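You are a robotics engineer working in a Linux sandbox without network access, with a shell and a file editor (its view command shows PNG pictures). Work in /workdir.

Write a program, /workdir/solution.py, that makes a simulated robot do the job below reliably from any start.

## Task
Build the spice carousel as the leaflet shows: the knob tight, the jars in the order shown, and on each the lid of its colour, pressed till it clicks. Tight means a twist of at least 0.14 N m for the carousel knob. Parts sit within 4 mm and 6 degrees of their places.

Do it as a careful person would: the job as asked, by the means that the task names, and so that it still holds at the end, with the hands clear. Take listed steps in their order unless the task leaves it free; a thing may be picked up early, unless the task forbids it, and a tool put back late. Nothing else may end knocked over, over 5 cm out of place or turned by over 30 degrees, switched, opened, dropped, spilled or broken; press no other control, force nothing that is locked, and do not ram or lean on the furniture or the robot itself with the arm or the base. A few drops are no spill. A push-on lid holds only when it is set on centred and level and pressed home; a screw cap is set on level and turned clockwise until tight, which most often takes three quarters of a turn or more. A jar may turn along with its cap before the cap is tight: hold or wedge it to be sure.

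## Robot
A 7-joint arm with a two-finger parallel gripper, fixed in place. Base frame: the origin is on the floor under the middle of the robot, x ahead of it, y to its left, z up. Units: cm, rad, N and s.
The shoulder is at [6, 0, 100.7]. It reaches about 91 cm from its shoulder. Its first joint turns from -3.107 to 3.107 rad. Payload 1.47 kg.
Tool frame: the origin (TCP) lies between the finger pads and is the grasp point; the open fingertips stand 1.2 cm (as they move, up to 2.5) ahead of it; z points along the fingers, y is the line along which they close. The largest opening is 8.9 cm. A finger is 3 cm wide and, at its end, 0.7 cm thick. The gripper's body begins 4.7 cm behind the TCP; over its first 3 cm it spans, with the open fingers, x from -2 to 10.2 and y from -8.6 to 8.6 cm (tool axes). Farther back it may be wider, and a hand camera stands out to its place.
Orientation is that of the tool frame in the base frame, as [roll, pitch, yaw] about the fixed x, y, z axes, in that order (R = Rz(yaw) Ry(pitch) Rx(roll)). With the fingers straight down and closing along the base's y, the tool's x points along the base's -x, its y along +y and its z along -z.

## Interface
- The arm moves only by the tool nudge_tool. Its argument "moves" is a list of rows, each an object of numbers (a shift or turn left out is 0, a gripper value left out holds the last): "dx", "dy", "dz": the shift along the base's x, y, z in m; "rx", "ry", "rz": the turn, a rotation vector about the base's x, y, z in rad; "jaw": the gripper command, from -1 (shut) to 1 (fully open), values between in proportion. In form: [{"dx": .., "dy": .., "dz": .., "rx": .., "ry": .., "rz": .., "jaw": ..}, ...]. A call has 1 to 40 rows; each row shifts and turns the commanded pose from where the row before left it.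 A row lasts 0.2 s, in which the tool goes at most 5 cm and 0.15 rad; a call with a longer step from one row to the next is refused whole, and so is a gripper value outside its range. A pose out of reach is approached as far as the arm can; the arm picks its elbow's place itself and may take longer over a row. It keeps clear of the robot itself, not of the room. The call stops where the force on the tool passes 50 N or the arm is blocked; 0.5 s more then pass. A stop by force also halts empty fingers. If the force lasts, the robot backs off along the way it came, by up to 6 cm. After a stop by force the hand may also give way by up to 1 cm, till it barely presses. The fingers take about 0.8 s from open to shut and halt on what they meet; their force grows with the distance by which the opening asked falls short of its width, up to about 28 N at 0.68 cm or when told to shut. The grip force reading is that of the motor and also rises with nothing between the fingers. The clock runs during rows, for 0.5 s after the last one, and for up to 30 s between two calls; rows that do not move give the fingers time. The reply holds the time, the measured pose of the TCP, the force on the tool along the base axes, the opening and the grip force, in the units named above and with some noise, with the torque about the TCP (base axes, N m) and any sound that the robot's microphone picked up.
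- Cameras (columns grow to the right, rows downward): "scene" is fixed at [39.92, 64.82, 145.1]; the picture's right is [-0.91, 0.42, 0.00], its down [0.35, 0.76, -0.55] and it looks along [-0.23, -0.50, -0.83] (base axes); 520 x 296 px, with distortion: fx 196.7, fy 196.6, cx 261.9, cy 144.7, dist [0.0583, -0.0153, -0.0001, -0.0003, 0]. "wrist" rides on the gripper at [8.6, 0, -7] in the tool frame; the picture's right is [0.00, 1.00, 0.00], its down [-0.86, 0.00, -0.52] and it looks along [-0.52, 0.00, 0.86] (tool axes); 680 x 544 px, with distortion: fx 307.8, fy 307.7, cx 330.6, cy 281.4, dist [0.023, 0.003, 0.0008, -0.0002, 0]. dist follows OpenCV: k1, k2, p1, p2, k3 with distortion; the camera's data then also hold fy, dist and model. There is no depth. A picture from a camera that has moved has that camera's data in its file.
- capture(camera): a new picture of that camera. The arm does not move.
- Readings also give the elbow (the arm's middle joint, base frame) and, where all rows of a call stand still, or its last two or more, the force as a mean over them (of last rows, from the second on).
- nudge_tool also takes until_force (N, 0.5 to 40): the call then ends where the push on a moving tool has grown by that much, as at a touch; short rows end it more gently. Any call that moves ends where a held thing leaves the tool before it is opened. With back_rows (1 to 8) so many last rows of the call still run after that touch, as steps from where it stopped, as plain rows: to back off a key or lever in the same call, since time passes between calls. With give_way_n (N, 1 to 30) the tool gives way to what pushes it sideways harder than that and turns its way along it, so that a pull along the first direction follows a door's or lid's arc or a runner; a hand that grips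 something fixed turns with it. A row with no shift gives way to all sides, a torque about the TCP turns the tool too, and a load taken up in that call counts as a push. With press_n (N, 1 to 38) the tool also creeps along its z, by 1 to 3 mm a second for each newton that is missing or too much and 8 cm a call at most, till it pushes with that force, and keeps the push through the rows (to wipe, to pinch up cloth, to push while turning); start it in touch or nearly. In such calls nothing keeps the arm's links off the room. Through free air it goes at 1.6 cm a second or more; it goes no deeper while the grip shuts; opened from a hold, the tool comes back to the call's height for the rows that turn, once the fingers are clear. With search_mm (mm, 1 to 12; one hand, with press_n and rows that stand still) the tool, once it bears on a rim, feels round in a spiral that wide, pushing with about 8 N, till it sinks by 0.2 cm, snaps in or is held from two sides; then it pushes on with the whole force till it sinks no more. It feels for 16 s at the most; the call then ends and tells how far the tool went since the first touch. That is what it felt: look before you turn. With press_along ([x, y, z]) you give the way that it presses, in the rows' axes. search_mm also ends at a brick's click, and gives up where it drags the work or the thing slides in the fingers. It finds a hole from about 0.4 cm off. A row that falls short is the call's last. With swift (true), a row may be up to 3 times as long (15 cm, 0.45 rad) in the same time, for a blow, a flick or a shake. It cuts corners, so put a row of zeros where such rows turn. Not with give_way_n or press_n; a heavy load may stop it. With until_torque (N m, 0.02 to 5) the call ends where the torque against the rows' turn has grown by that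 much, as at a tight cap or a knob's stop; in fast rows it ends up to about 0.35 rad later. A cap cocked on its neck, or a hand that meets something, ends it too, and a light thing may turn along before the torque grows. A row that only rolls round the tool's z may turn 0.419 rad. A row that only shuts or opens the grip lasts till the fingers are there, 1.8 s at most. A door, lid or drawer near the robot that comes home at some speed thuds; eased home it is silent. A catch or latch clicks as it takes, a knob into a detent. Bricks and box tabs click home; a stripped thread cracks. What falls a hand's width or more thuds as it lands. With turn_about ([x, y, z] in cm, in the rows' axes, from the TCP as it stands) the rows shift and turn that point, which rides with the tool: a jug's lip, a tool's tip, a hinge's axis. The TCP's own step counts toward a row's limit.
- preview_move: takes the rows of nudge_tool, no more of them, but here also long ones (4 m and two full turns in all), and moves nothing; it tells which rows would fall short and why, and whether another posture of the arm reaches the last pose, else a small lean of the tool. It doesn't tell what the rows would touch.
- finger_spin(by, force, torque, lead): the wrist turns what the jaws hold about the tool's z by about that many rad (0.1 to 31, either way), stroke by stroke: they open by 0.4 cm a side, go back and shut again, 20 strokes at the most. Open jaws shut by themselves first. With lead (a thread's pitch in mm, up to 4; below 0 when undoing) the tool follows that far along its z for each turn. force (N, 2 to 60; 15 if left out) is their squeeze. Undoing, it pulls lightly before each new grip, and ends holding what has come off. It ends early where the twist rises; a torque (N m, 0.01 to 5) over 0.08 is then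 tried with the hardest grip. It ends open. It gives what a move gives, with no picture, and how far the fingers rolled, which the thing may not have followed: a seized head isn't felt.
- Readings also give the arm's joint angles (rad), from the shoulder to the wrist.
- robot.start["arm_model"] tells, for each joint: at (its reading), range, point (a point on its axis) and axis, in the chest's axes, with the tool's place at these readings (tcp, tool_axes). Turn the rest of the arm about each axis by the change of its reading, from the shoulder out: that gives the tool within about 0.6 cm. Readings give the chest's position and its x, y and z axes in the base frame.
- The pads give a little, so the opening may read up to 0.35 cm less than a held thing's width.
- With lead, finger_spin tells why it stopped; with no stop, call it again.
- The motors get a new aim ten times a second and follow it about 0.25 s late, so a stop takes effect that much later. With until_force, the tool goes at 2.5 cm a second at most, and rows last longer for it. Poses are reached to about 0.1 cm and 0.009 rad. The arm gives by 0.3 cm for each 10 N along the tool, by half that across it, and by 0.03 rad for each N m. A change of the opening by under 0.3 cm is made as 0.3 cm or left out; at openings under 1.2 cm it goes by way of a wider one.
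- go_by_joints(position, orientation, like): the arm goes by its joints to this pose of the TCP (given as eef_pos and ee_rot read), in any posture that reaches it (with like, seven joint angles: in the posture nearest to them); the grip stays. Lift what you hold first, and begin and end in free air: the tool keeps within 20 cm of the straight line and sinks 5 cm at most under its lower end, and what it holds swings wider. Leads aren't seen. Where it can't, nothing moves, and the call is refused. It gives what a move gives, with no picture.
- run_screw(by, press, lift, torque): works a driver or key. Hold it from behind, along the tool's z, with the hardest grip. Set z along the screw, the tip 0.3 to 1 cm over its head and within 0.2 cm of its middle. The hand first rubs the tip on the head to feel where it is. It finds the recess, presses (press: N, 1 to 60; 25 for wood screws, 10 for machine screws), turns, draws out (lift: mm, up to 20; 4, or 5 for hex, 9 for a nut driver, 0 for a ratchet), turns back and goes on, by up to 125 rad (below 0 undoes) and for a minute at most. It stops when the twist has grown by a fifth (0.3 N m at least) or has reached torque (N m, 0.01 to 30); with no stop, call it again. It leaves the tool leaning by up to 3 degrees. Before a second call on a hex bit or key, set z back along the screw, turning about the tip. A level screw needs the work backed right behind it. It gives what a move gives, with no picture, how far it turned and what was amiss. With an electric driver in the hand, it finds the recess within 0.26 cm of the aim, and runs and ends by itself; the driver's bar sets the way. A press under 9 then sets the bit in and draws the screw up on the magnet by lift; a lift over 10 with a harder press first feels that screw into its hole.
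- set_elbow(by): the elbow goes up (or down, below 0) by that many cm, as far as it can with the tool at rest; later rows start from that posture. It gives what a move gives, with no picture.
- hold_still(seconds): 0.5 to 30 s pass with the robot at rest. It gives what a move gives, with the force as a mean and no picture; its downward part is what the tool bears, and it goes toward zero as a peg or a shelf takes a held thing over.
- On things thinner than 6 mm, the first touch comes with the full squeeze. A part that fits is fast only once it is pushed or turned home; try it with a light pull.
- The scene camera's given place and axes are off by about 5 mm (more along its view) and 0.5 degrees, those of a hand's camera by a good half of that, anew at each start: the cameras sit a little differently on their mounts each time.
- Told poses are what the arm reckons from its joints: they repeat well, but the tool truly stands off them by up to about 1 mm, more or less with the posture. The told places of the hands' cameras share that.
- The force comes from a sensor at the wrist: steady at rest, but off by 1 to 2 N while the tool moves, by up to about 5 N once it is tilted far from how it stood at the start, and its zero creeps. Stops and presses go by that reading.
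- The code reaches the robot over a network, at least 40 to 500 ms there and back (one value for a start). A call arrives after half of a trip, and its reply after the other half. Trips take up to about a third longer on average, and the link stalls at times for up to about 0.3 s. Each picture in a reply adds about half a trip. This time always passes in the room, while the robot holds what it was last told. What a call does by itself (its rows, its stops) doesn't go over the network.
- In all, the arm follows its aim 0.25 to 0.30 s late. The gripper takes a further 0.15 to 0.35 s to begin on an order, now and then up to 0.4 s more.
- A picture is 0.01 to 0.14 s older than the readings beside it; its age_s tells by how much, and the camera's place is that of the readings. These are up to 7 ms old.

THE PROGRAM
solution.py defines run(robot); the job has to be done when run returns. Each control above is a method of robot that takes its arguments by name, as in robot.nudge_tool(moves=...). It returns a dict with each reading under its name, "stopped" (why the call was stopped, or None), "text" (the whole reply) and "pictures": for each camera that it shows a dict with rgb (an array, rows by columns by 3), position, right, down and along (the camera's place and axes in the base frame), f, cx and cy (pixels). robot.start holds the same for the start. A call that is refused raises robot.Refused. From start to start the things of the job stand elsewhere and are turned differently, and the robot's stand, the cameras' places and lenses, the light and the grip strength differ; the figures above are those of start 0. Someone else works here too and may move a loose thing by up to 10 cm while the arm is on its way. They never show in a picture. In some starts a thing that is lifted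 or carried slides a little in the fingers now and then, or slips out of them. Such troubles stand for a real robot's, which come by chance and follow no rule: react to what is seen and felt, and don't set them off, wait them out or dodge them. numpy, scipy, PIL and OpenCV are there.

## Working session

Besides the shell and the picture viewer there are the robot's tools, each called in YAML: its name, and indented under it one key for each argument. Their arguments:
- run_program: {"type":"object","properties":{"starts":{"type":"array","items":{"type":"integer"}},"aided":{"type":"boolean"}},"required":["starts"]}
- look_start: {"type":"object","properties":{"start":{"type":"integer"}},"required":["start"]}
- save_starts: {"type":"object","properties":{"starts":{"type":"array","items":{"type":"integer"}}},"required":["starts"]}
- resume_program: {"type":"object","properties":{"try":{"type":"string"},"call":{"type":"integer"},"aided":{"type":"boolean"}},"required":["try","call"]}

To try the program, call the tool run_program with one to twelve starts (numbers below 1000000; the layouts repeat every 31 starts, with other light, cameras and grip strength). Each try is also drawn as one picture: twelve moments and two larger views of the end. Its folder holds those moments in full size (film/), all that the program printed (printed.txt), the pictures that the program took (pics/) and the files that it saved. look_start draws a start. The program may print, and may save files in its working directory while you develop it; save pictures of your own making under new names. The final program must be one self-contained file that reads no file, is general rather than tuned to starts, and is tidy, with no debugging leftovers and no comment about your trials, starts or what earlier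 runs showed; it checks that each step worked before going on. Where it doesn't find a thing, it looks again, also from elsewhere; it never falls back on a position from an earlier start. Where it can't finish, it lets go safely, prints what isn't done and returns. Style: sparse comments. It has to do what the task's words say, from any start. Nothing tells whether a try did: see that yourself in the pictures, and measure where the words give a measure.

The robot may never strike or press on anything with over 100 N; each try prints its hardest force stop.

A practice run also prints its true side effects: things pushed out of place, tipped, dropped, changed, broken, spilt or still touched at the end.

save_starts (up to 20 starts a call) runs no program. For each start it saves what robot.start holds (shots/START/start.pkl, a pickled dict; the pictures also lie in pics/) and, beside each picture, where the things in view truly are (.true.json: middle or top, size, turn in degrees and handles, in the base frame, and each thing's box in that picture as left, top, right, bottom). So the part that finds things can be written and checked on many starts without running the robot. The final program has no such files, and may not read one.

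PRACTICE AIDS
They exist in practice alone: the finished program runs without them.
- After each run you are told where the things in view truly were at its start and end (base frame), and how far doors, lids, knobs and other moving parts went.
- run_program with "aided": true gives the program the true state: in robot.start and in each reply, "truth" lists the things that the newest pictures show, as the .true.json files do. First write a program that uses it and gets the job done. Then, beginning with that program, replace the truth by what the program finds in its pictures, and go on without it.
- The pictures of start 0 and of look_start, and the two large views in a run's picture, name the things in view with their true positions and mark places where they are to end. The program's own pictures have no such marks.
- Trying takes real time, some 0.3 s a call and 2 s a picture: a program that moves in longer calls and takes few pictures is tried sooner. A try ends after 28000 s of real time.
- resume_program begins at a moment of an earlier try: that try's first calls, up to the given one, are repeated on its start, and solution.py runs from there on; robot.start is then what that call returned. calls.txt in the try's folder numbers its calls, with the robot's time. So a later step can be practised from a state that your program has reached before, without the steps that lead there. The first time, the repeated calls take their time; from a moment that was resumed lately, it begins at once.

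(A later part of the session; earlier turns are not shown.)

run_program:
  starts: [119,120,121,122,123,124,125,126,127,128,129,130]

```text
start 119: the program ran to its end; ended at 725 s after 273 calls; force stops 0; side effects: none; picture: runs/035_start119/film.png
truly, at the start (base frame, cm): carousel base middle [48.1, 11.1, 81.3], turned 8.0 degrees; bamboo turntable middle [61.4, 37.5, 76.0], turned 7.0 degrees; bamboo jar ring middle [63.8, -11.8, 75.5], turned 179.0 degrees; steel sleeve middle [59.0, 22.4, 76.3], turned -133.0 degrees; red spice jar middle [34.6, 41.3, 77.5], turned -1.0 degrees; yellow spice jar middle [45.3, 36.1, 77.5], turned 131.0 degrees; green spice jar middle [39.7, 50.5, 77.5], turned -73.0 degrees; orange spice jar middle [41.6, 27.4, 77.5], turned 39.0 degrees; blue spice jar middle [33.0, 51.9, 77.5], turned 177.0 degrees; black spice jar middle [46.2, 43.6, 77.5], turned -116.0 degrees; carousel knob middle [66.1, 14.0, 75.6], turned -136.0 degrees; red jar lid middle [40.2, -7.3, 74.8], turned -36.0 degrees; yellow jar lid middle [44.1, -14.0, 74.8], turned -1.0 degrees; green jar lid middle [35.0, 20.0, 74.8], turned -67.0 degrees; orange jar lid middle [64.1, 2.5, 74.8], turned 62.0 degrees; blue jar lid middle [34.8, -16.4, 74.8], turned -60.0 degrees
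truly, at the end (base frame, cm): bamboo turntable middle [48.1, 11.1, 77.8], turned 7.0 degrees; bamboo jar ring middle [48.1, 11.1, 81.3], turned -142.0 degrees; steel sleeve middle [48.2, 11.1, 85.1], turned -134.0 degrees; red spice jar middle [52.6, 14.7, 80.1], turned -2.0 degrees; yellow spice jar middle [47.3, 16.9, 80.1], turned 131.0 degrees; green spice jar middle [42.7, 13.4, 80.1], turned 143.0 degrees; orange spice jar middle [43.4, 7.4, 80.1], turned 38.0 degrees; blue spice jar middle [48.9, 5.1, 80.1], turned 155.0 degrees; black spice jar middle [53.7, 8.8, 80.1], turned -146.0 degrees; carousel knob middle [48.1, 11.1, 89.1], turned -147.0 degrees; red jar lid middle [52.6, 14.7, 83.3], turned 1.0 degrees; yellow jar lid middle [47.3, 16.9, 83.3], turned 14.0 degrees; green jar lid middle [42.7, 13.4, 83.3], turned -44.0 degrees; orange jar lid middle [43.4, 7.4, 83.3], turned 68.0 degrees; blue jar lid middle [48.9, 5.1, 83.3], turned 105.0 degrees; black jar lid middle [53.7, 8.8, 83.3], turned 159.0 degrees
done; 16; real; 568; cpu; 67

start 120: the program ran to its end; ended at 773 s after 288 calls; force stops 0; side effects: none; picture: runs/035_start120/film.png
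truly, at the start (base frame, cm): carousel base middle [66.8, 17.0, 81.3], turned -90.0 degrees; bamboo turntable middle [71.4, 37.5, 76.0], turned -180.0 degrees; bamboo jar ring middle [69.5, -4.2, 75.5], turned -86.0 degrees; steel sleeve middle [54.7, 8.8, 76.3], turned 55.0 degrees; red spice jar middle [58.3, 27.9, 77.5], turned -2.0 degrees; yellow spice jar middle [44.7, 29.3, 77.5], turned -46.0 degrees; green spice jar middle [46.7, 42.1, 77.5], turned -98.0 degrees; orange spice jar middle [56.2, 21.2, 77.5], turned 5.0 degrees; blue spice jar middle [47.6, 20.4, 77.5], turned 142.0 degrees; black spice jar middle [56.7, 44.5, 77.5], turned 50.0 degrees; carousel knob middle [78.0, 21.1, 75.6], turned 69.0 degrees; red jar lid middle [48.3, 6.3, 74.8], turned 2.0 degrees; yellow jar lid middle [46.7, -3.6, 74.8], turned -110.0 degrees; green jar lid middle [54.7, 1.8, 74.8], turned -91.0 degrees; orange jar lid middle [53.6, -14.8, 74.8], turned -126.0 degrees; blue jar lid middle [73.6, -18.1, 74.8], turned 87.0 degrees
truly, at the end (base frame, cm): bamboo turntable middle [66.9, 17.0, 77.8], turned 173.0 degrees; bamboo jar ring middle [66.9, 17.0, 81.3], turned -69.0 degrees; steel sleeve middle [66.8, 16.9, 85.1], turned 63.0 degrees; red spice jar middle [63.1, 12.5, 80.1], turned -1.0 degrees; yellow spice jar middle [69.1, 11.4, 80.1], turned -74.0 degrees; green spice jar middle [72.7, 15.9, 80.1], turned -120.0 degrees; orange spice jar middle [70.7, 21.5, 80.1], turned -122.0 degrees; blue spice jar middle [64.9, 22.5, 80.1], turned 142.0 degrees; black spice jar middle [61.1, 18.1, 80.1], turned -2.0 degrees; carousel knob middle [66.8, 17.0, 89.1], turned 99.0 degrees; red jar lid middle [63.1, 12.5, 83.3], turned 58.0 degrees; yellow jar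 lid middle [69.1, 11.4, 83.3], turned -137.0 degrees; green jar lid middle [72.7, 15.9, 83.3], turned -89.0 degrees; orange jar lid middle [70.7, 21.5, 83.3], turned -140.0 degrees; blue jar lid middle [64.9, 22.5, 83.3], turned 79.0 degrees; black jar lid middle [61.1, 18.1, 83.3], turned -85.0 degrees
done; 16; real; 588; cpu; 66

start 121: the program ran to its end; ended at 755 s after 296 calls; force stops 0; side effects: none; picture: runs/035_start121/film.png
truly, at the start (base frame, cm): carousel base middle [45.0, 57.1, 81.3], turned -143.0 degrees; bamboo turntable middle [31.2, 75.4, 76.0], turned -18.0 degrees; bamboo jar ring middle [63.9, 40.9, 75.5], turned 41.0 degrees; steel sleeve middle [45.9, 21.4, 76.3], turned 102.0 degrees; red spice jar middle [23.9, 59.8, 77.5], turned -138.0 degrees; yellow spice jar middle [37.0, 45.5, 77.5], turned -116.0 degrees; green spice jar middle [26.2, 45.8, 77.5], turned 131.0 degrees; orange spice jar middle [59.2, 60.0, 77.5], turned -124.0 degrees; blue spice jar middle [18.3, 54.9, 77.5], turned 73.0 degrees; black spice jar middle [13.2, 62.3, 77.5], turned 165.0 degrees; carousel knob middle [29.1, 54.1, 75.6], turned -91.0 degrees; red jar lid middle [35.7, 35.0, 74.8], turned 91.0 degrees; yellow jar lid middle [61.1, 24.1, 74.8], turned -41.0 degrees; green jar lid middle [45.6, 37.0, 74.8], turned -75.0 degrees; orange jar lid middle [41.3, 29.3, 74.8], turned -4.0 degrees; blue jar lid middle [54.3, 19.2, 74.8], turned -15.0 degrees
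truly, at the end (base frame, cm): bamboo turntable middle [44.7, 55.8, 77.8], turned -17.0 degrees; bamboo jar ring middle [44.8, 55.9, 81.3], turned 23.0 degrees; steel sleeve middle [44.8, 55.9, 85.1], turned 96.0 degrees; red spice jar middle [45.5, 61.8, 80.1], turned -141.0 degrees; yellow spice jar middle [40.2, 59.5, 80.1], turned 179.0 degrees; green spice jar middle [39.5, 53.6, 80.1], turned 116.0 degrees; orange spice jar middle [44.1, 50.0, 80.1], turned -93.0 degrees; blue spice jar middle [49.7, 52.4, 80.1], turned 68.0 degrees; black spice jar middle [50.3, 58.3, 80.1], turned 129.0 degrees; carousel knob middle [44.8, 55.8, 89.1], turned -100.0 degrees; red jar lid middle [45.5, 61.8, 83.3], turned 76.0 degrees; yellow jar lid middle [40.2, 59.5, 83.3], turned -53.0 degrees; green jar lid middle [39.5, 53.6, 83.3], turned -105.0 degrees; orange jar lid middle [44.1, 50.0, 83.3], turned -13.0 degrees; blue jar lid middle [49.7, 52.4, 83.3], turned -180.0 degrees; black jar lid middle [50.3, 58.3, 83.3], turned -135.0 degrees
done; 16; real; 567; cpu; 62

start 122: the program ran to its end; ended at 968 s after 319 calls; force stops 0; side effects: none; picture: runs/035_start122/film.png
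truly, at the start (base frame, cm): carousel base middle [47.5, 53.7, 81.3], turned -43.0 degrees; bamboo turntable middle [38.1, 70.9, 76.0], turned -39.0 degrees; bamboo jar ring middle [64.4, 42.2, 75.5], turned -34.0 degrees; steel sleeve middle [35.5, 34.4, 76.3], turned -135.0 degrees; red spice jar middle [21.4, 63.9, 77.5], turned 116.0 degrees; yellow spice jar middle [28.5, 48.6, 77.5], turned -18.0 degrees; green spice jar middle [10.4, 65.8, 77.5], turned -129.0 degrees; orange spice jar middle [25.4, 40.4, 77.5], turned -74.0 degrees; blue spice jar middle [14.1, 56.6, 77.5], turned 180.0 degrees; black spice jar middle [24.0, 77.4, 77.5], turned -44.0 degrees; carousel knob middle [59.5, 59.0, 75.6], turned -100.0 degrees; red jar lid middle [36.8, 42.1, 74.8], turned 121.0 degrees; yellow jar lid middle [40.7, 29.2, 74.8], turned 78.0 degrees; green jar lid middle [44.7, 40.0, 74.8], turned 26.0 degrees; orange jar lid middle [49.6, 24.7, 74.8], turned -9.0 degrees; blue jar lid middle [61.2, 22.8, 74.8], turned -126.0 degrees
truly, at the end (base frame, cm): bamboo turntable middle [47.5, 53.8, 77.8], turned -39.0 degrees; bamboo jar ring middle [47.5, 53.8, 81.3], turned -44.0 degrees; steel sleeve middle [47.5, 53.8, 85.1], turned -137.0 degrees; red spice jar middle [53.2, 55.4, 80.1], turned 117.0 degrees; yellow spice jar middle [48.9, 59.6, 80.1], turned -16.0 degrees; green spice jar middle [43.4, 58.0, 80.1], turned 62.0 degrees; orange spice jar middle [41.9, 52.3, 80.1], turned -97.0 degrees; blue spice jar middle [46.1, 48.0, 80.1], turned -177.0 degrees; black spice jar middle [51.9, 49.7, 80.1], turned -24.0 degrees; carousel knob middle [47.5, 53.7, 89.1], turned -156.0 degrees; red jar lid middle [53.2, 55.4, 83.3], turned 54.0 degrees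; yellow jar lid middle [48.9, 59.6, 83.3], turned 74.0 degrees; green jar lid middle [43.4, 58.0, 83.3], turned -116.0 degrees; orange jar lid middle [41.9, 52.3, 83.3], turned -10.0 degrees; blue jar lid middle [46.1, 48.0, 83.3], turned 40.0 degrees; black jar lid middle [51.9, 49.7, 83.3], turned -33.0 degrees
done; 16; real; 659; cpu; 82; 35 TROUBLE ring the ring is not between the fingers; 148 TROUBLE blue jar the blue jar left the fingers

start 123: the program ran to its end; ended at 778 s after 290 calls; force stops 0; side effects: none; picture: runs/035_start123/film.png
truly, at the start (base frame, cm): carousel base middle [42.2, 54.7, 81.3], turned 34.0 degrees; bamboo turntable middle [34.0, 78.7, 76.0], turned 143.0 degrees; bamboo jar ring middle [62.7, 39.1, 75.5], turned -28.0 degrees; steel sleeve middle [10.6, 68.0, 76.3], turned 122.0 degrees; red spice jar middle [29.2, 63.1, 77.5], turned -64.0 degrees; yellow spice jar middle [17.5, 45.1, 77.5], turned 11.0 degrees; green spice jar middle [18.5, 64.2, 77.5], turned -28.0 degrees; orange spice jar middle [22.3, 56.2, 77.5], turned 42.0 degrees; blue spice jar middle [28.4, 48.4, 77.5], turned 54.0 degrees; black spice jar middle [14.2, 53.5, 77.5], turned 16.0 degrees; carousel knob middle [33.6, 35.2, 75.6], turned -55.0 degrees; red jar lid middle [41.9, 31.4, 74.8], turned 78.0 degrees; yellow jar lid middle [57.3, 22.6, 74.8], turned 43.0 degrees; green jar lid middle [48.6, 65.4, 74.8], turned -38.0 degrees; orange jar lid middle [24.9, 41.4, 74.8], turned 125.0 degrees; blue jar lid middle [50.7, 12.9, 74.8], turned 93.0 degrees
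truly, at the end (base frame, cm): bamboo turntable middle [42.1, 54.7, 77.8], turned 144.0 degrees; bamboo jar ring middle [42.2, 54.8, 81.3], turned -36.0 degrees; steel sleeve middle [42.2, 54.8, 85.1], turned 159.0 degrees; red spice jar middle [42.9, 60.6, 80.1], turned -64.0 degrees; yellow spice jar middle [37.4, 58.3, 80.1], turned 10.0 degrees; green spice jar middle [36.7, 52.4, 80.1], turned -57.0 degrees; orange spice jar middle [41.6, 49.0, 80.1], turned 46.0 degrees; blue spice jar middle [47.1, 51.3, 80.1], turned 54.0 degrees; black spice jar middle [47.7, 57.2, 80.1], turned 1.0 degrees; carousel knob middle [42.2, 54.7, 89.1], turned -64.0 degrees; red jar lid middle [42.9, 60.6, 83.3], turned 78.0 degrees; yellow jar lid middle [37.4, 58.3, 83.3], turned 49.0 degrees; green jar lid middle [36.7, 52.4, 83.3], turned -142.0 degrees; orange jar lid middle [41.6, 49.0, 83.3], turned 161.0 degrees; blue jar lid middle [47.1, 51.3, 83.3], turned -102.0 degrees; black jar lid middle [47.7, 57.2, 83.3], turned -43.0 degrees
done; 16; real; 555; cpu; 64

start 124: the program ran to its end; ended at 738 s after 275 calls; force stops 0; side effects: none; picture: runs/035_start124/film.png
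truly, at the start (base frame, cm): carousel base middle [46.9, 48.5, 81.3], turned 135.0 degrees; bamboo turntable middle [28.3, 67.9, 76.0], turned 24.0 degrees; bamboo jar ring middle [61.9, 35.7, 75.5], turned 36.0 degrees; steel sleeve middle [38.0, 40.0, 76.3], turned -135.0 degrees; red spice jar middle [28.1, 40.8, 77.5], turned -70.0 degrees; yellow spice jar middle [22.1, 36.8, 77.5], turned -59.0 degrees; green spice jar middle [7.1, 58.4, 77.5], turned 14.0 degrees; orange spice jar middle [24.4, 47.8, 77.5], turned 75.0 degrees; blue spice jar middle [12.7, 47.0, 77.5], turned -118.0 degrees; black spice jar middle [17.0, 53.4, 77.5], turned -32.0 degrees; carousel knob middle [40.5, 22.4, 75.6], turned -33.0 degrees; red jar lid middle [48.8, 24.9, 74.8], turned -13.0 degrees; yellow jar lid middle [55.7, 18.3, 74.8], turned 4.0 degrees; green jar lid middle [35.5, 34.1, 74.8], turned 69.0 degrees; orange jar lid middle [32.8, 24.1, 74.8], turned 0.0 degrees; blue jar lid middle [45.4, 11.5, 74.8], turned -23.0 degrees
truly, at the end (base frame, cm): bamboo turntable middle [47.0, 48.4, 77.8], turned 17.0 degrees; bamboo jar ring middle [46.9, 48.5, 81.3], turned 23.0 degrees; steel sleeve middle [47.0, 48.5, 85.1], turned -134.0 degrees; red spice jar middle [46.0, 42.7, 80.1], turned -71.0 degrees; yellow spice jar middle [51.6, 45.0, 80.1], turned -91.0 degrees; green spice jar middle [52.4, 50.7, 80.1], turned 15.0 degrees; orange spice jar middle [47.9, 54.3, 80.1], turned 75.0 degrees; blue spice jar middle [42.3, 52.2, 80.1], turned -118.0 degrees; black spice jar middle [41.5, 46.4, 80.1], turned -54.0 degrees; carousel knob middle [46.9, 48.4, 89.1], turned -25.0 degrees; red jar lid middle [46.0, 42.7, 83.3], turned -15.0 degrees; yellow jar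 lid middle [51.6, 45.0, 83.3], turned -148.0 degrees; green jar lid middle [52.4, 50.7, 83.3], turned 71.0 degrees; orange jar lid middle [47.9, 54.3, 83.3], turned 0.0 degrees; blue jar lid middle [42.3, 52.2, 83.3], turned -18.0 degrees; black jar lid middle [41.5, 46.4, 83.3], turned 63.0 degrees
done; 16; real; 571; cpu; 64

start 125: the program ran to its end; ended at 728 s after 276 calls; force stops 0; side effects: none; picture: runs/035_start125/film.png
truly, at the start (base frame, cm): carousel base middle [28.9, 51.8, 81.3], turned -27.0 degrees; bamboo turntable middle [20.8, 72.0, 76.0], turned -47.0 degrees; bamboo jar ring middle [49.5, 41.4, 75.5], turned 41.0 degrees; steel sleeve middle [14.5, 48.6, 76.3], turned 48.0 degrees; red spice jar middle [9.8, 81.6, 77.5], turned -159.0 degrees; yellow spice jar middle [19.5, 34.4, 77.5], turned 174.0 degrees; green spice jar middle [0.9, 47.5, 77.5], turned 160.0 degrees; orange spice jar middle [14.5, 56.7, 77.5], turned 142.0 degrees; blue spice jar middle [5.8, 67.4, 77.5], turned 155.0 degrees; black spice jar middle [0.9, 61.5, 77.5], turned 20.0 degrees; carousel knob middle [21.3, 24.9, 75.6], turned 3.0 degrees; red jar lid middle [30.0, 20.8, 74.8], turned -78.0 degrees; yellow jar lid middle [44.9, 25.7, 74.8], turned -29.0 degrees; green jar lid middle [31.7, 37.0, 74.8], turned 136.0 degrees; orange jar lid middle [27.3, 29.7, 74.8], turned 88.0 degrees; blue jar lid middle [39.7, 17.7, 74.8], turned 60.0 degrees
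truly, at the end (base frame, cm): bamboo turntable middle [28.8, 51.7, 77.8], turned -41.0 degrees; bamboo jar ring middle [28.9, 51.7, 81.3], turned 41.0 degrees; steel sleeve middle [28.9, 51.7, 85.1], turned 49.0 degrees; red spice jar middle [30.0, 46.0, 80.1], turned -173.0 degrees; yellow spice jar middle [34.5, 49.9, 80.1], turned 164.0 degrees; green spice jar middle [33.4, 55.6, 80.1], turned 146.0 degrees; orange spice jar middle [27.8, 57.5, 80.1], turned 114.0 degrees; blue spice jar middle [23.2, 53.7, 80.1], turned -145.0 degrees; black spice jar middle [24.3, 47.8, 80.1], turned -12.0 degrees; carousel knob middle [28.8, 51.6, 89.1], turned 13.0 degrees; red jar lid middle [30.0, 46.0, 83.3], turned -77.0 degrees; yellow jar lid middle [34.5, 49.9, 83.3], turned -128.0 degrees; green jar lid middle [33.4, 55.6, 83.3], turned -163.0 degrees; orange jar lid middle [27.8, 57.5, 83.3], turned 113.0 degrees; blue jar lid middle [23.2, 53.7, 83.3], turned 60.0 degrees; black jar lid middle [24.3, 47.8, 83.3], turned -24.0 degrees
done; 16; real; 570; cpu; 66

start 126: the program ran to its end; ended at 805 s after 273 calls; force stops 0; side effects: none; picture: runs/035_start126/film.png
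truly, at the start (base frame, cm): carousel base middle [45.8, 55.7, 81.3], turned -45.0 degrees; bamboo turntable middle [37.5, 76.3, 76.0], turned 52.0 degrees; bamboo jar ring middle [61.8, 45.8, 75.5], turned -133.0 degrees; steel sleeve middle [33.8, 43.8, 76.3], turned 41.0 degrees; red spice jar middle [38.9, 40.0, 77.5], turned 109.0 degrees; yellow spice jar middle [9.6, 61.9, 77.5], turned -143.0 degrees; green spice jar middle [33.4, 59.3, 77.5], turned 118.0 degrees; orange spice jar middle [22.0, 65.2, 77.5], turned 10.0 degrees; blue spice jar middle [26.9, 53.8, 77.5], turned 80.0 degrees; black spice jar middle [13.3, 71.0, 77.5], turned 48.0 degrees; carousel knob middle [19.5, 57.0, 75.6], turned -119.0 degrees; red jar lid middle [52.2, 26.4, 74.8], turned 59.0 degrees; yellow jar lid middle [42.5, 25.7, 74.8], turned -123.0 degrees; green jar lid middle [43.6, 34.5, 74.8], turned 106.0 degrees; orange jar lid middle [30.8, 37.9, 74.8], turned 138.0 degrees; blue jar lid middle [53.9, 18.6, 74.8], turned -153.0 degrees
truly, at the end (base frame, cm): bamboo turntable middle [45.8, 55.8, 77.8], turned 52.0 degrees; bamboo jar ring middle [45.7, 55.8, 81.3], turned -90.0 degrees; steel sleeve middle [45.8, 55.8, 85.1], turned 48.0 degrees; red spice jar middle [45.7, 49.9, 80.1], turned 109.0 degrees; yellow spice jar middle [50.9, 52.8, 80.1], turned -158.0 degrees; green spice jar middle [50.8, 58.8, 80.1], turned 163.0 degrees; orange spice jar middle [45.7, 61.7, 80.1], turned 11.0 degrees; blue spice jar middle [40.6, 58.7, 80.1], turned 80.0 degrees; black spice jar middle [40.6, 52.9, 80.1], turned -86.0 degrees; carousel knob middle [45.8, 55.7, 89.1], turned -121.0 degrees; red jar lid middle [45.7, 49.9, 83.3], turned 58.0 degrees; yellow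 jar lid middle [50.9, 52.8, 83.3], turned -122.0 degrees; green jar lid middle [50.8, 58.8, 83.3], turned 106.0 degrees; orange jar lid middle [45.7, 61.7, 83.3], turned 140.0 degrees; blue jar lid middle [40.6, 58.7, 83.3], turned -154.0 degrees; black jar lid middle [40.6, 52.9, 83.3], turned -169.0 degrees
done; 16; real; 580; cpu; 59

start 127: the program ran to its end; ended at 670 s after 269 calls; force stops 0; side effects: none; picture: runs/035_start127/film.png
truly, at the start (base frame, cm): carousel base middle [51.4, 12.0, 81.3], turned -9.0 degrees; bamboo turntable middle [61.8, 40.9, 76.0], turned 170.0 degrees; bamboo jar ring middle [61.8, -10.0, 75.5], turned -90.0 degrees; steel sleeve middle [68.7, 9.4, 76.3], turned -164.0 degrees; red spice jar middle [45.3, 26.6, 77.5], turned 127.0 degrees; yellow spice jar middle [37.8, 26.6, 77.5], turned -76.0 degrees; green spice jar middle [36.6, 44.3, 77.5], turned 20.0 degrees; orange spice jar middle [56.9, 26.2, 77.5], turned -167.0 degrees; blue spice jar middle [38.1, 35.3, 77.5], turned 136.0 degrees; black spice jar middle [66.2, 22.7, 77.5], turned 19.0 degrees; carousel knob middle [39.7, -1.4, 75.6], turned 57.0 degrees; red jar lid middle [48.3, -2.3, 74.8], turned -78.0 degrees; yellow jar lid middle [40.1, -11.5, 74.8], turned 108.0 degrees; green jar lid middle [33.1, 0.9, 74.8], turned 8.0 degrees; orange jar lid middle [47.9, -11.9, 74.8], turned -46.0 degrees; blue jar lid middle [39.7, -20.4, 74.8], turned -85.0 degrees
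truly, at the end (base frame, cm): bamboo turntable middle [51.3, 12.1, 77.8], turned 170.0 degrees; bamboo jar ring middle [51.4, 12.0, 81.3], turned -74.0 degrees; steel sleeve middle [51.4, 12.0, 85.1], turned -163.0 degrees; red spice jar middle [47.3, 7.7, 80.1], turned 130.0 degrees; yellow spice jar middle [53.0, 6.4, 80.1], turned -112.0 degrees; green spice jar middle [57.3, 10.5, 80.1], turned 73.0 degrees; orange spice jar middle [55.5, 16.3, 80.1], turned -170.0 degrees; blue spice jar middle [49.8, 17.8, 80.1], turned 156.0 degrees; black spice jar middle [45.7, 13.5, 80.1], turned 11.0 degrees; carousel knob middle [51.4, 12.0, 89.1], turned 63.0 degrees; red jar lid middle [47.3, 7.7, 83.3], turned -104.0 degrees; yellow jar lid middle [53.0, 6.4, 83.3], turned 110.0 degrees; green jar lid middle [57.3, 10.5, 83.3], turned 9.0 degrees; orange jar lid middle [55.5, 16.3, 83.3], turned -48.0 degrees; blue jar lid middle [49.8, 17.8, 83.3], turned -78.0 degrees; black jar lid middle [45.7, 13.5, 83.3], turned 67.0 degrees
done; 16; real; 510; cpu; 67

start 128: the program ran to its end; ended at 770 s after 288 calls; force stops 0; side effects: none; picture: runs/035_start128/film.png
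truly, at the start (base frame, cm): carousel base middle [47.9, 45.9, 81.3], turned 42.0 degrees; bamboo turntable middle [26.1, 65.2, 76.0], turned 134.0 degrees; bamboo jar ring middle [61.5, 31.2, 75.5], turned -35.0 degrees; steel sleeve middle [27.8, 38.5, 76.3], turned 121.0 degrees; red spice jar middle [15.0, 50.3, 77.5], turned -151.0 degrees; yellow spice jar middle [23.1, 30.8, 77.5], turned -76.0 degrees; green spice jar middle [1.1, 47.5, 77.5], turned 138.0 degrees; orange spice jar middle [34.5, 43.2, 77.5], turned 58.0 degrees; blue spice jar middle [18.6, 40.6, 77.5], turned -8.0 degrees; black spice jar middle [7.5, 53.9, 77.5], turned -2.0 degrees; carousel knob middle [7.3, 42.5, 75.6], turned -135.0 degrees; red jar lid middle [40.4, 15.8, 74.8], turned -138.0 degrees; yellow jar lid middle [49.5, 19.0, 74.8], turned 58.0 degrees; green jar lid middle [42.9, 34.9, 74.8], turned -148.0 degrees; orange jar lid middle [41.3, 25.2, 74.8], turned -136.0 degrees; blue jar lid middle [46.7, 10.5, 74.8], turned -158.0 degrees
truly, at the end (base frame, cm): bamboo turntable middle [47.9, 46.0, 77.8], turned 135.0 degrees; bamboo jar ring middle [47.9, 46.0, 81.3], turned -45.0 degrees; steel sleeve middle [48.0, 46.0, 85.1], turned 120.0 degrees; red spice jar middle [43.7, 50.3, 80.1], turned -152.0 degrees; yellow spice jar middle [42.4, 44.5, 80.1], turned -90.0 degrees; green spice jar middle [46.5, 40.3, 80.1], turned 70.0 degrees; orange spice jar middle [52.1, 42.0, 80.1], turned 125.0 degrees; blue spice jar middle [53.6, 47.7, 80.1], turned -22.0 degrees; black spice jar middle [49.4, 51.7, 80.1], turned 80.0 degrees; carousel knob middle [47.9, 45.9, 89.1], turned -131.0 degrees; red jar lid middle [43.7, 50.3, 83.3], turned -110.0 degrees; yellow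 jar lid middle [42.4, 44.5, 83.3], turned 58.0 degrees; green jar lid middle [46.5, 40.3, 83.3], turned -164.0 degrees; orange jar lid middle [52.1, 42.0, 83.3], turned -137.0 degrees; blue jar lid middle [53.6, 47.7, 83.3], turned -173.0 degrees; black jar lid middle [49.4, 51.7, 83.3], turned -66.0 degrees
done; 16; real; 567; cpu; 71; 18 TROUBLE turntable the turntable is not where it was

start 129: the program ran to its end; ended at 733 s after 275 calls; force stops 0; side effects: none; picture: runs/035_start129/film.png
truly, at the start (base frame, cm): carousel base middle [37.1, 55.0, 81.3], turned -47.0 degrees; bamboo turntable middle [24.6, 81.1, 76.0], turned 132.0 degrees; bamboo jar ring middle [58.7, 42.8, 75.5], turned 118.0 degrees; steel sleeve middle [23.1, 48.4, 76.3], turned -123.0 degrees; red spice jar middle [18.7, 56.1, 77.5], turned 170.0 degrees; yellow spice jar middle [13.1, 47.9, 77.5], turned 61.0 degrees; green spice jar middle [29.4, 66.1, 77.5], turned 17.0 degrees; orange spice jar middle [25.7, 40.0, 77.5], turned 168.0 degrees; blue spice jar middle [9.2, 62.4, 77.5], turned -39.0 degrees; black spice jar middle [9.6, 72.7, 77.5], turned -49.0 degrees; carousel knob middle [14.2, 68.0, 75.6], turned -54.0 degrees; red jar lid middle [39.8, 39.7, 74.8], turned 21.0 degrees; yellow jar lid middle [52.2, 26.7, 74.8], turned -45.0 degrees; green jar lid middle [50.7, 58.9, 74.8], turned -72.0 degrees; orange jar lid middle [33.9, 30.5, 74.8], turned 46.0 degrees; blue jar lid middle [46.7, 19.8, 74.8], turned 107.0 degrees
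truly, at the end (base frame, cm): bamboo turntable middle [37.1, 55.1, 77.8], turned 128.0 degrees; bamboo jar ring middle [37.1, 55.0, 81.3], turned 145.0 degrees; steel sleeve middle [37.0, 55.0, 85.1], turned -163.0 degrees; red spice jar middle [31.6, 52.7, 80.1], turned 171.0 degrees; yellow spice jar middle [36.5, 49.3, 80.1], turned 64.0 degrees; green spice jar middle [41.9, 51.8, 80.1], turned 19.0 degrees; orange spice jar middle [42.5, 57.5, 80.1], turned 161.0 degrees; blue spice jar middle [37.8, 60.9, 80.1], turned -37.0 degrees; black spice jar middle [32.3, 58.6, 80.1], turned 108.0 degrees; carousel knob middle [37.0, 55.0, 89.1], turned -49.0 degrees; red jar lid middle [31.6, 52.7, 83.3], turned -106.0 degrees; yellow jar lid middle [36.5, 49.3, 83.3], turned -34.0 degrees; green jar lid middle [41.9, 51.8, 83.3], turned -3.0 degrees; orange jar lid middle [42.5, 57.5, 83.3], turned 46.0 degrees; blue jar lid middle [37.8, 60.9, 83.3], turned 71.0 degrees; black jar lid middle [32.3, 58.6, 83.3], turned -95.0 degrees
done; 16; real; 571; cpu; 64

start 130: the program ran to its end; ended at 832 s after 295 calls; force stops 0; side effects: none; picture: runs/035_start130/film.png
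truly, at the start (base frame, cm): carousel base middle [56.8, 17.0, 81.3], turned -90.0 degrees; bamboo turntable middle [62.6, 37.4, 76.0], turned -83.0 degrees; bamboo jar ring middle [64.1, -10.9, 75.5], turned 70.0 degrees; steel sleeve middle [70.8, 23.9, 76.3], turned -100.0 degrees; red spice jar middle [62.7, 52.7, 77.5], turned -107.0 degrees; yellow spice jar middle [41.7, 24.3, 77.5], turned -25.0 degrees; green spice jar middle [34.6, 46.7, 77.5], turned -18.0 degrees; orange spice jar middle [69.3, 7.8, 77.5], turned 61.0 degrees; blue spice jar middle [46.0, 32.8, 77.5], turned 64.0 degrees; black spice jar middle [44.4, 43.8, 77.5], turned -136.0 degrees; carousel knob middle [38.8, 14.6, 75.6], turned 104.0 degrees; red jar lid middle [40.4, -4.9, 74.8], turned -72.0 degrees; yellow jar lid middle [47.8, -7.2, 74.8], turned 95.0 degrees; green jar lid middle [45.3, 13.7, 74.8], turned 105.0 degrees; orange jar lid middle [36.0, 6.8, 74.8], turned -165.0 degrees; blue jar lid middle [35.2, -15.5, 74.8], turned -52.0 degrees
truly, at the end (base frame, cm): bamboo turntable middle [56.9, 17.0, 77.8], turned -98.0 degrees; bamboo jar ring middle [56.9, 17.0, 81.3], turned 106.0 degrees; steel sleeve middle [56.9, 17.0, 85.1], turned -102.0 degrees; red spice jar middle [55.2, 22.7, 80.1], turned 146.0 degrees; yellow spice jar middle [51.3, 18.4, 80.1], turned -26.0 degrees; green spice jar middle [52.9, 12.7, 80.1], turned -77.0 degrees; orange spice jar middle [58.6, 11.4, 80.1], turned 60.0 degrees; blue spice jar middle [62.7, 15.7, 80.1], turned 47.0 degrees; black spice jar middle [61.0, 21.3, 80.1], turned -136.0 degrees; carousel knob middle [56.8, 17.0, 89.1], turned 97.0 degrees; red jar lid middle [55.2, 22.7, 83.3], turned -6.0 degrees; yellow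 jar lid middle [51.3, 18.4, 83.3], turned 108.0 degrees; green jar lid middle [52.9, 12.7, 83.3], turned 122.0 degrees; orange jar lid middle [58.6, 11.4, 83.3], turned -166.0 degrees; blue jar lid middle [62.7, 15.7, 83.3], turned -157.0 degrees; black jar lid middle [61.0, 21.3, 83.3], turned -110.0 degrees
done; 16; real; 596; cpu; 82; 63 TROUBLE knob the knob is not where it was
```

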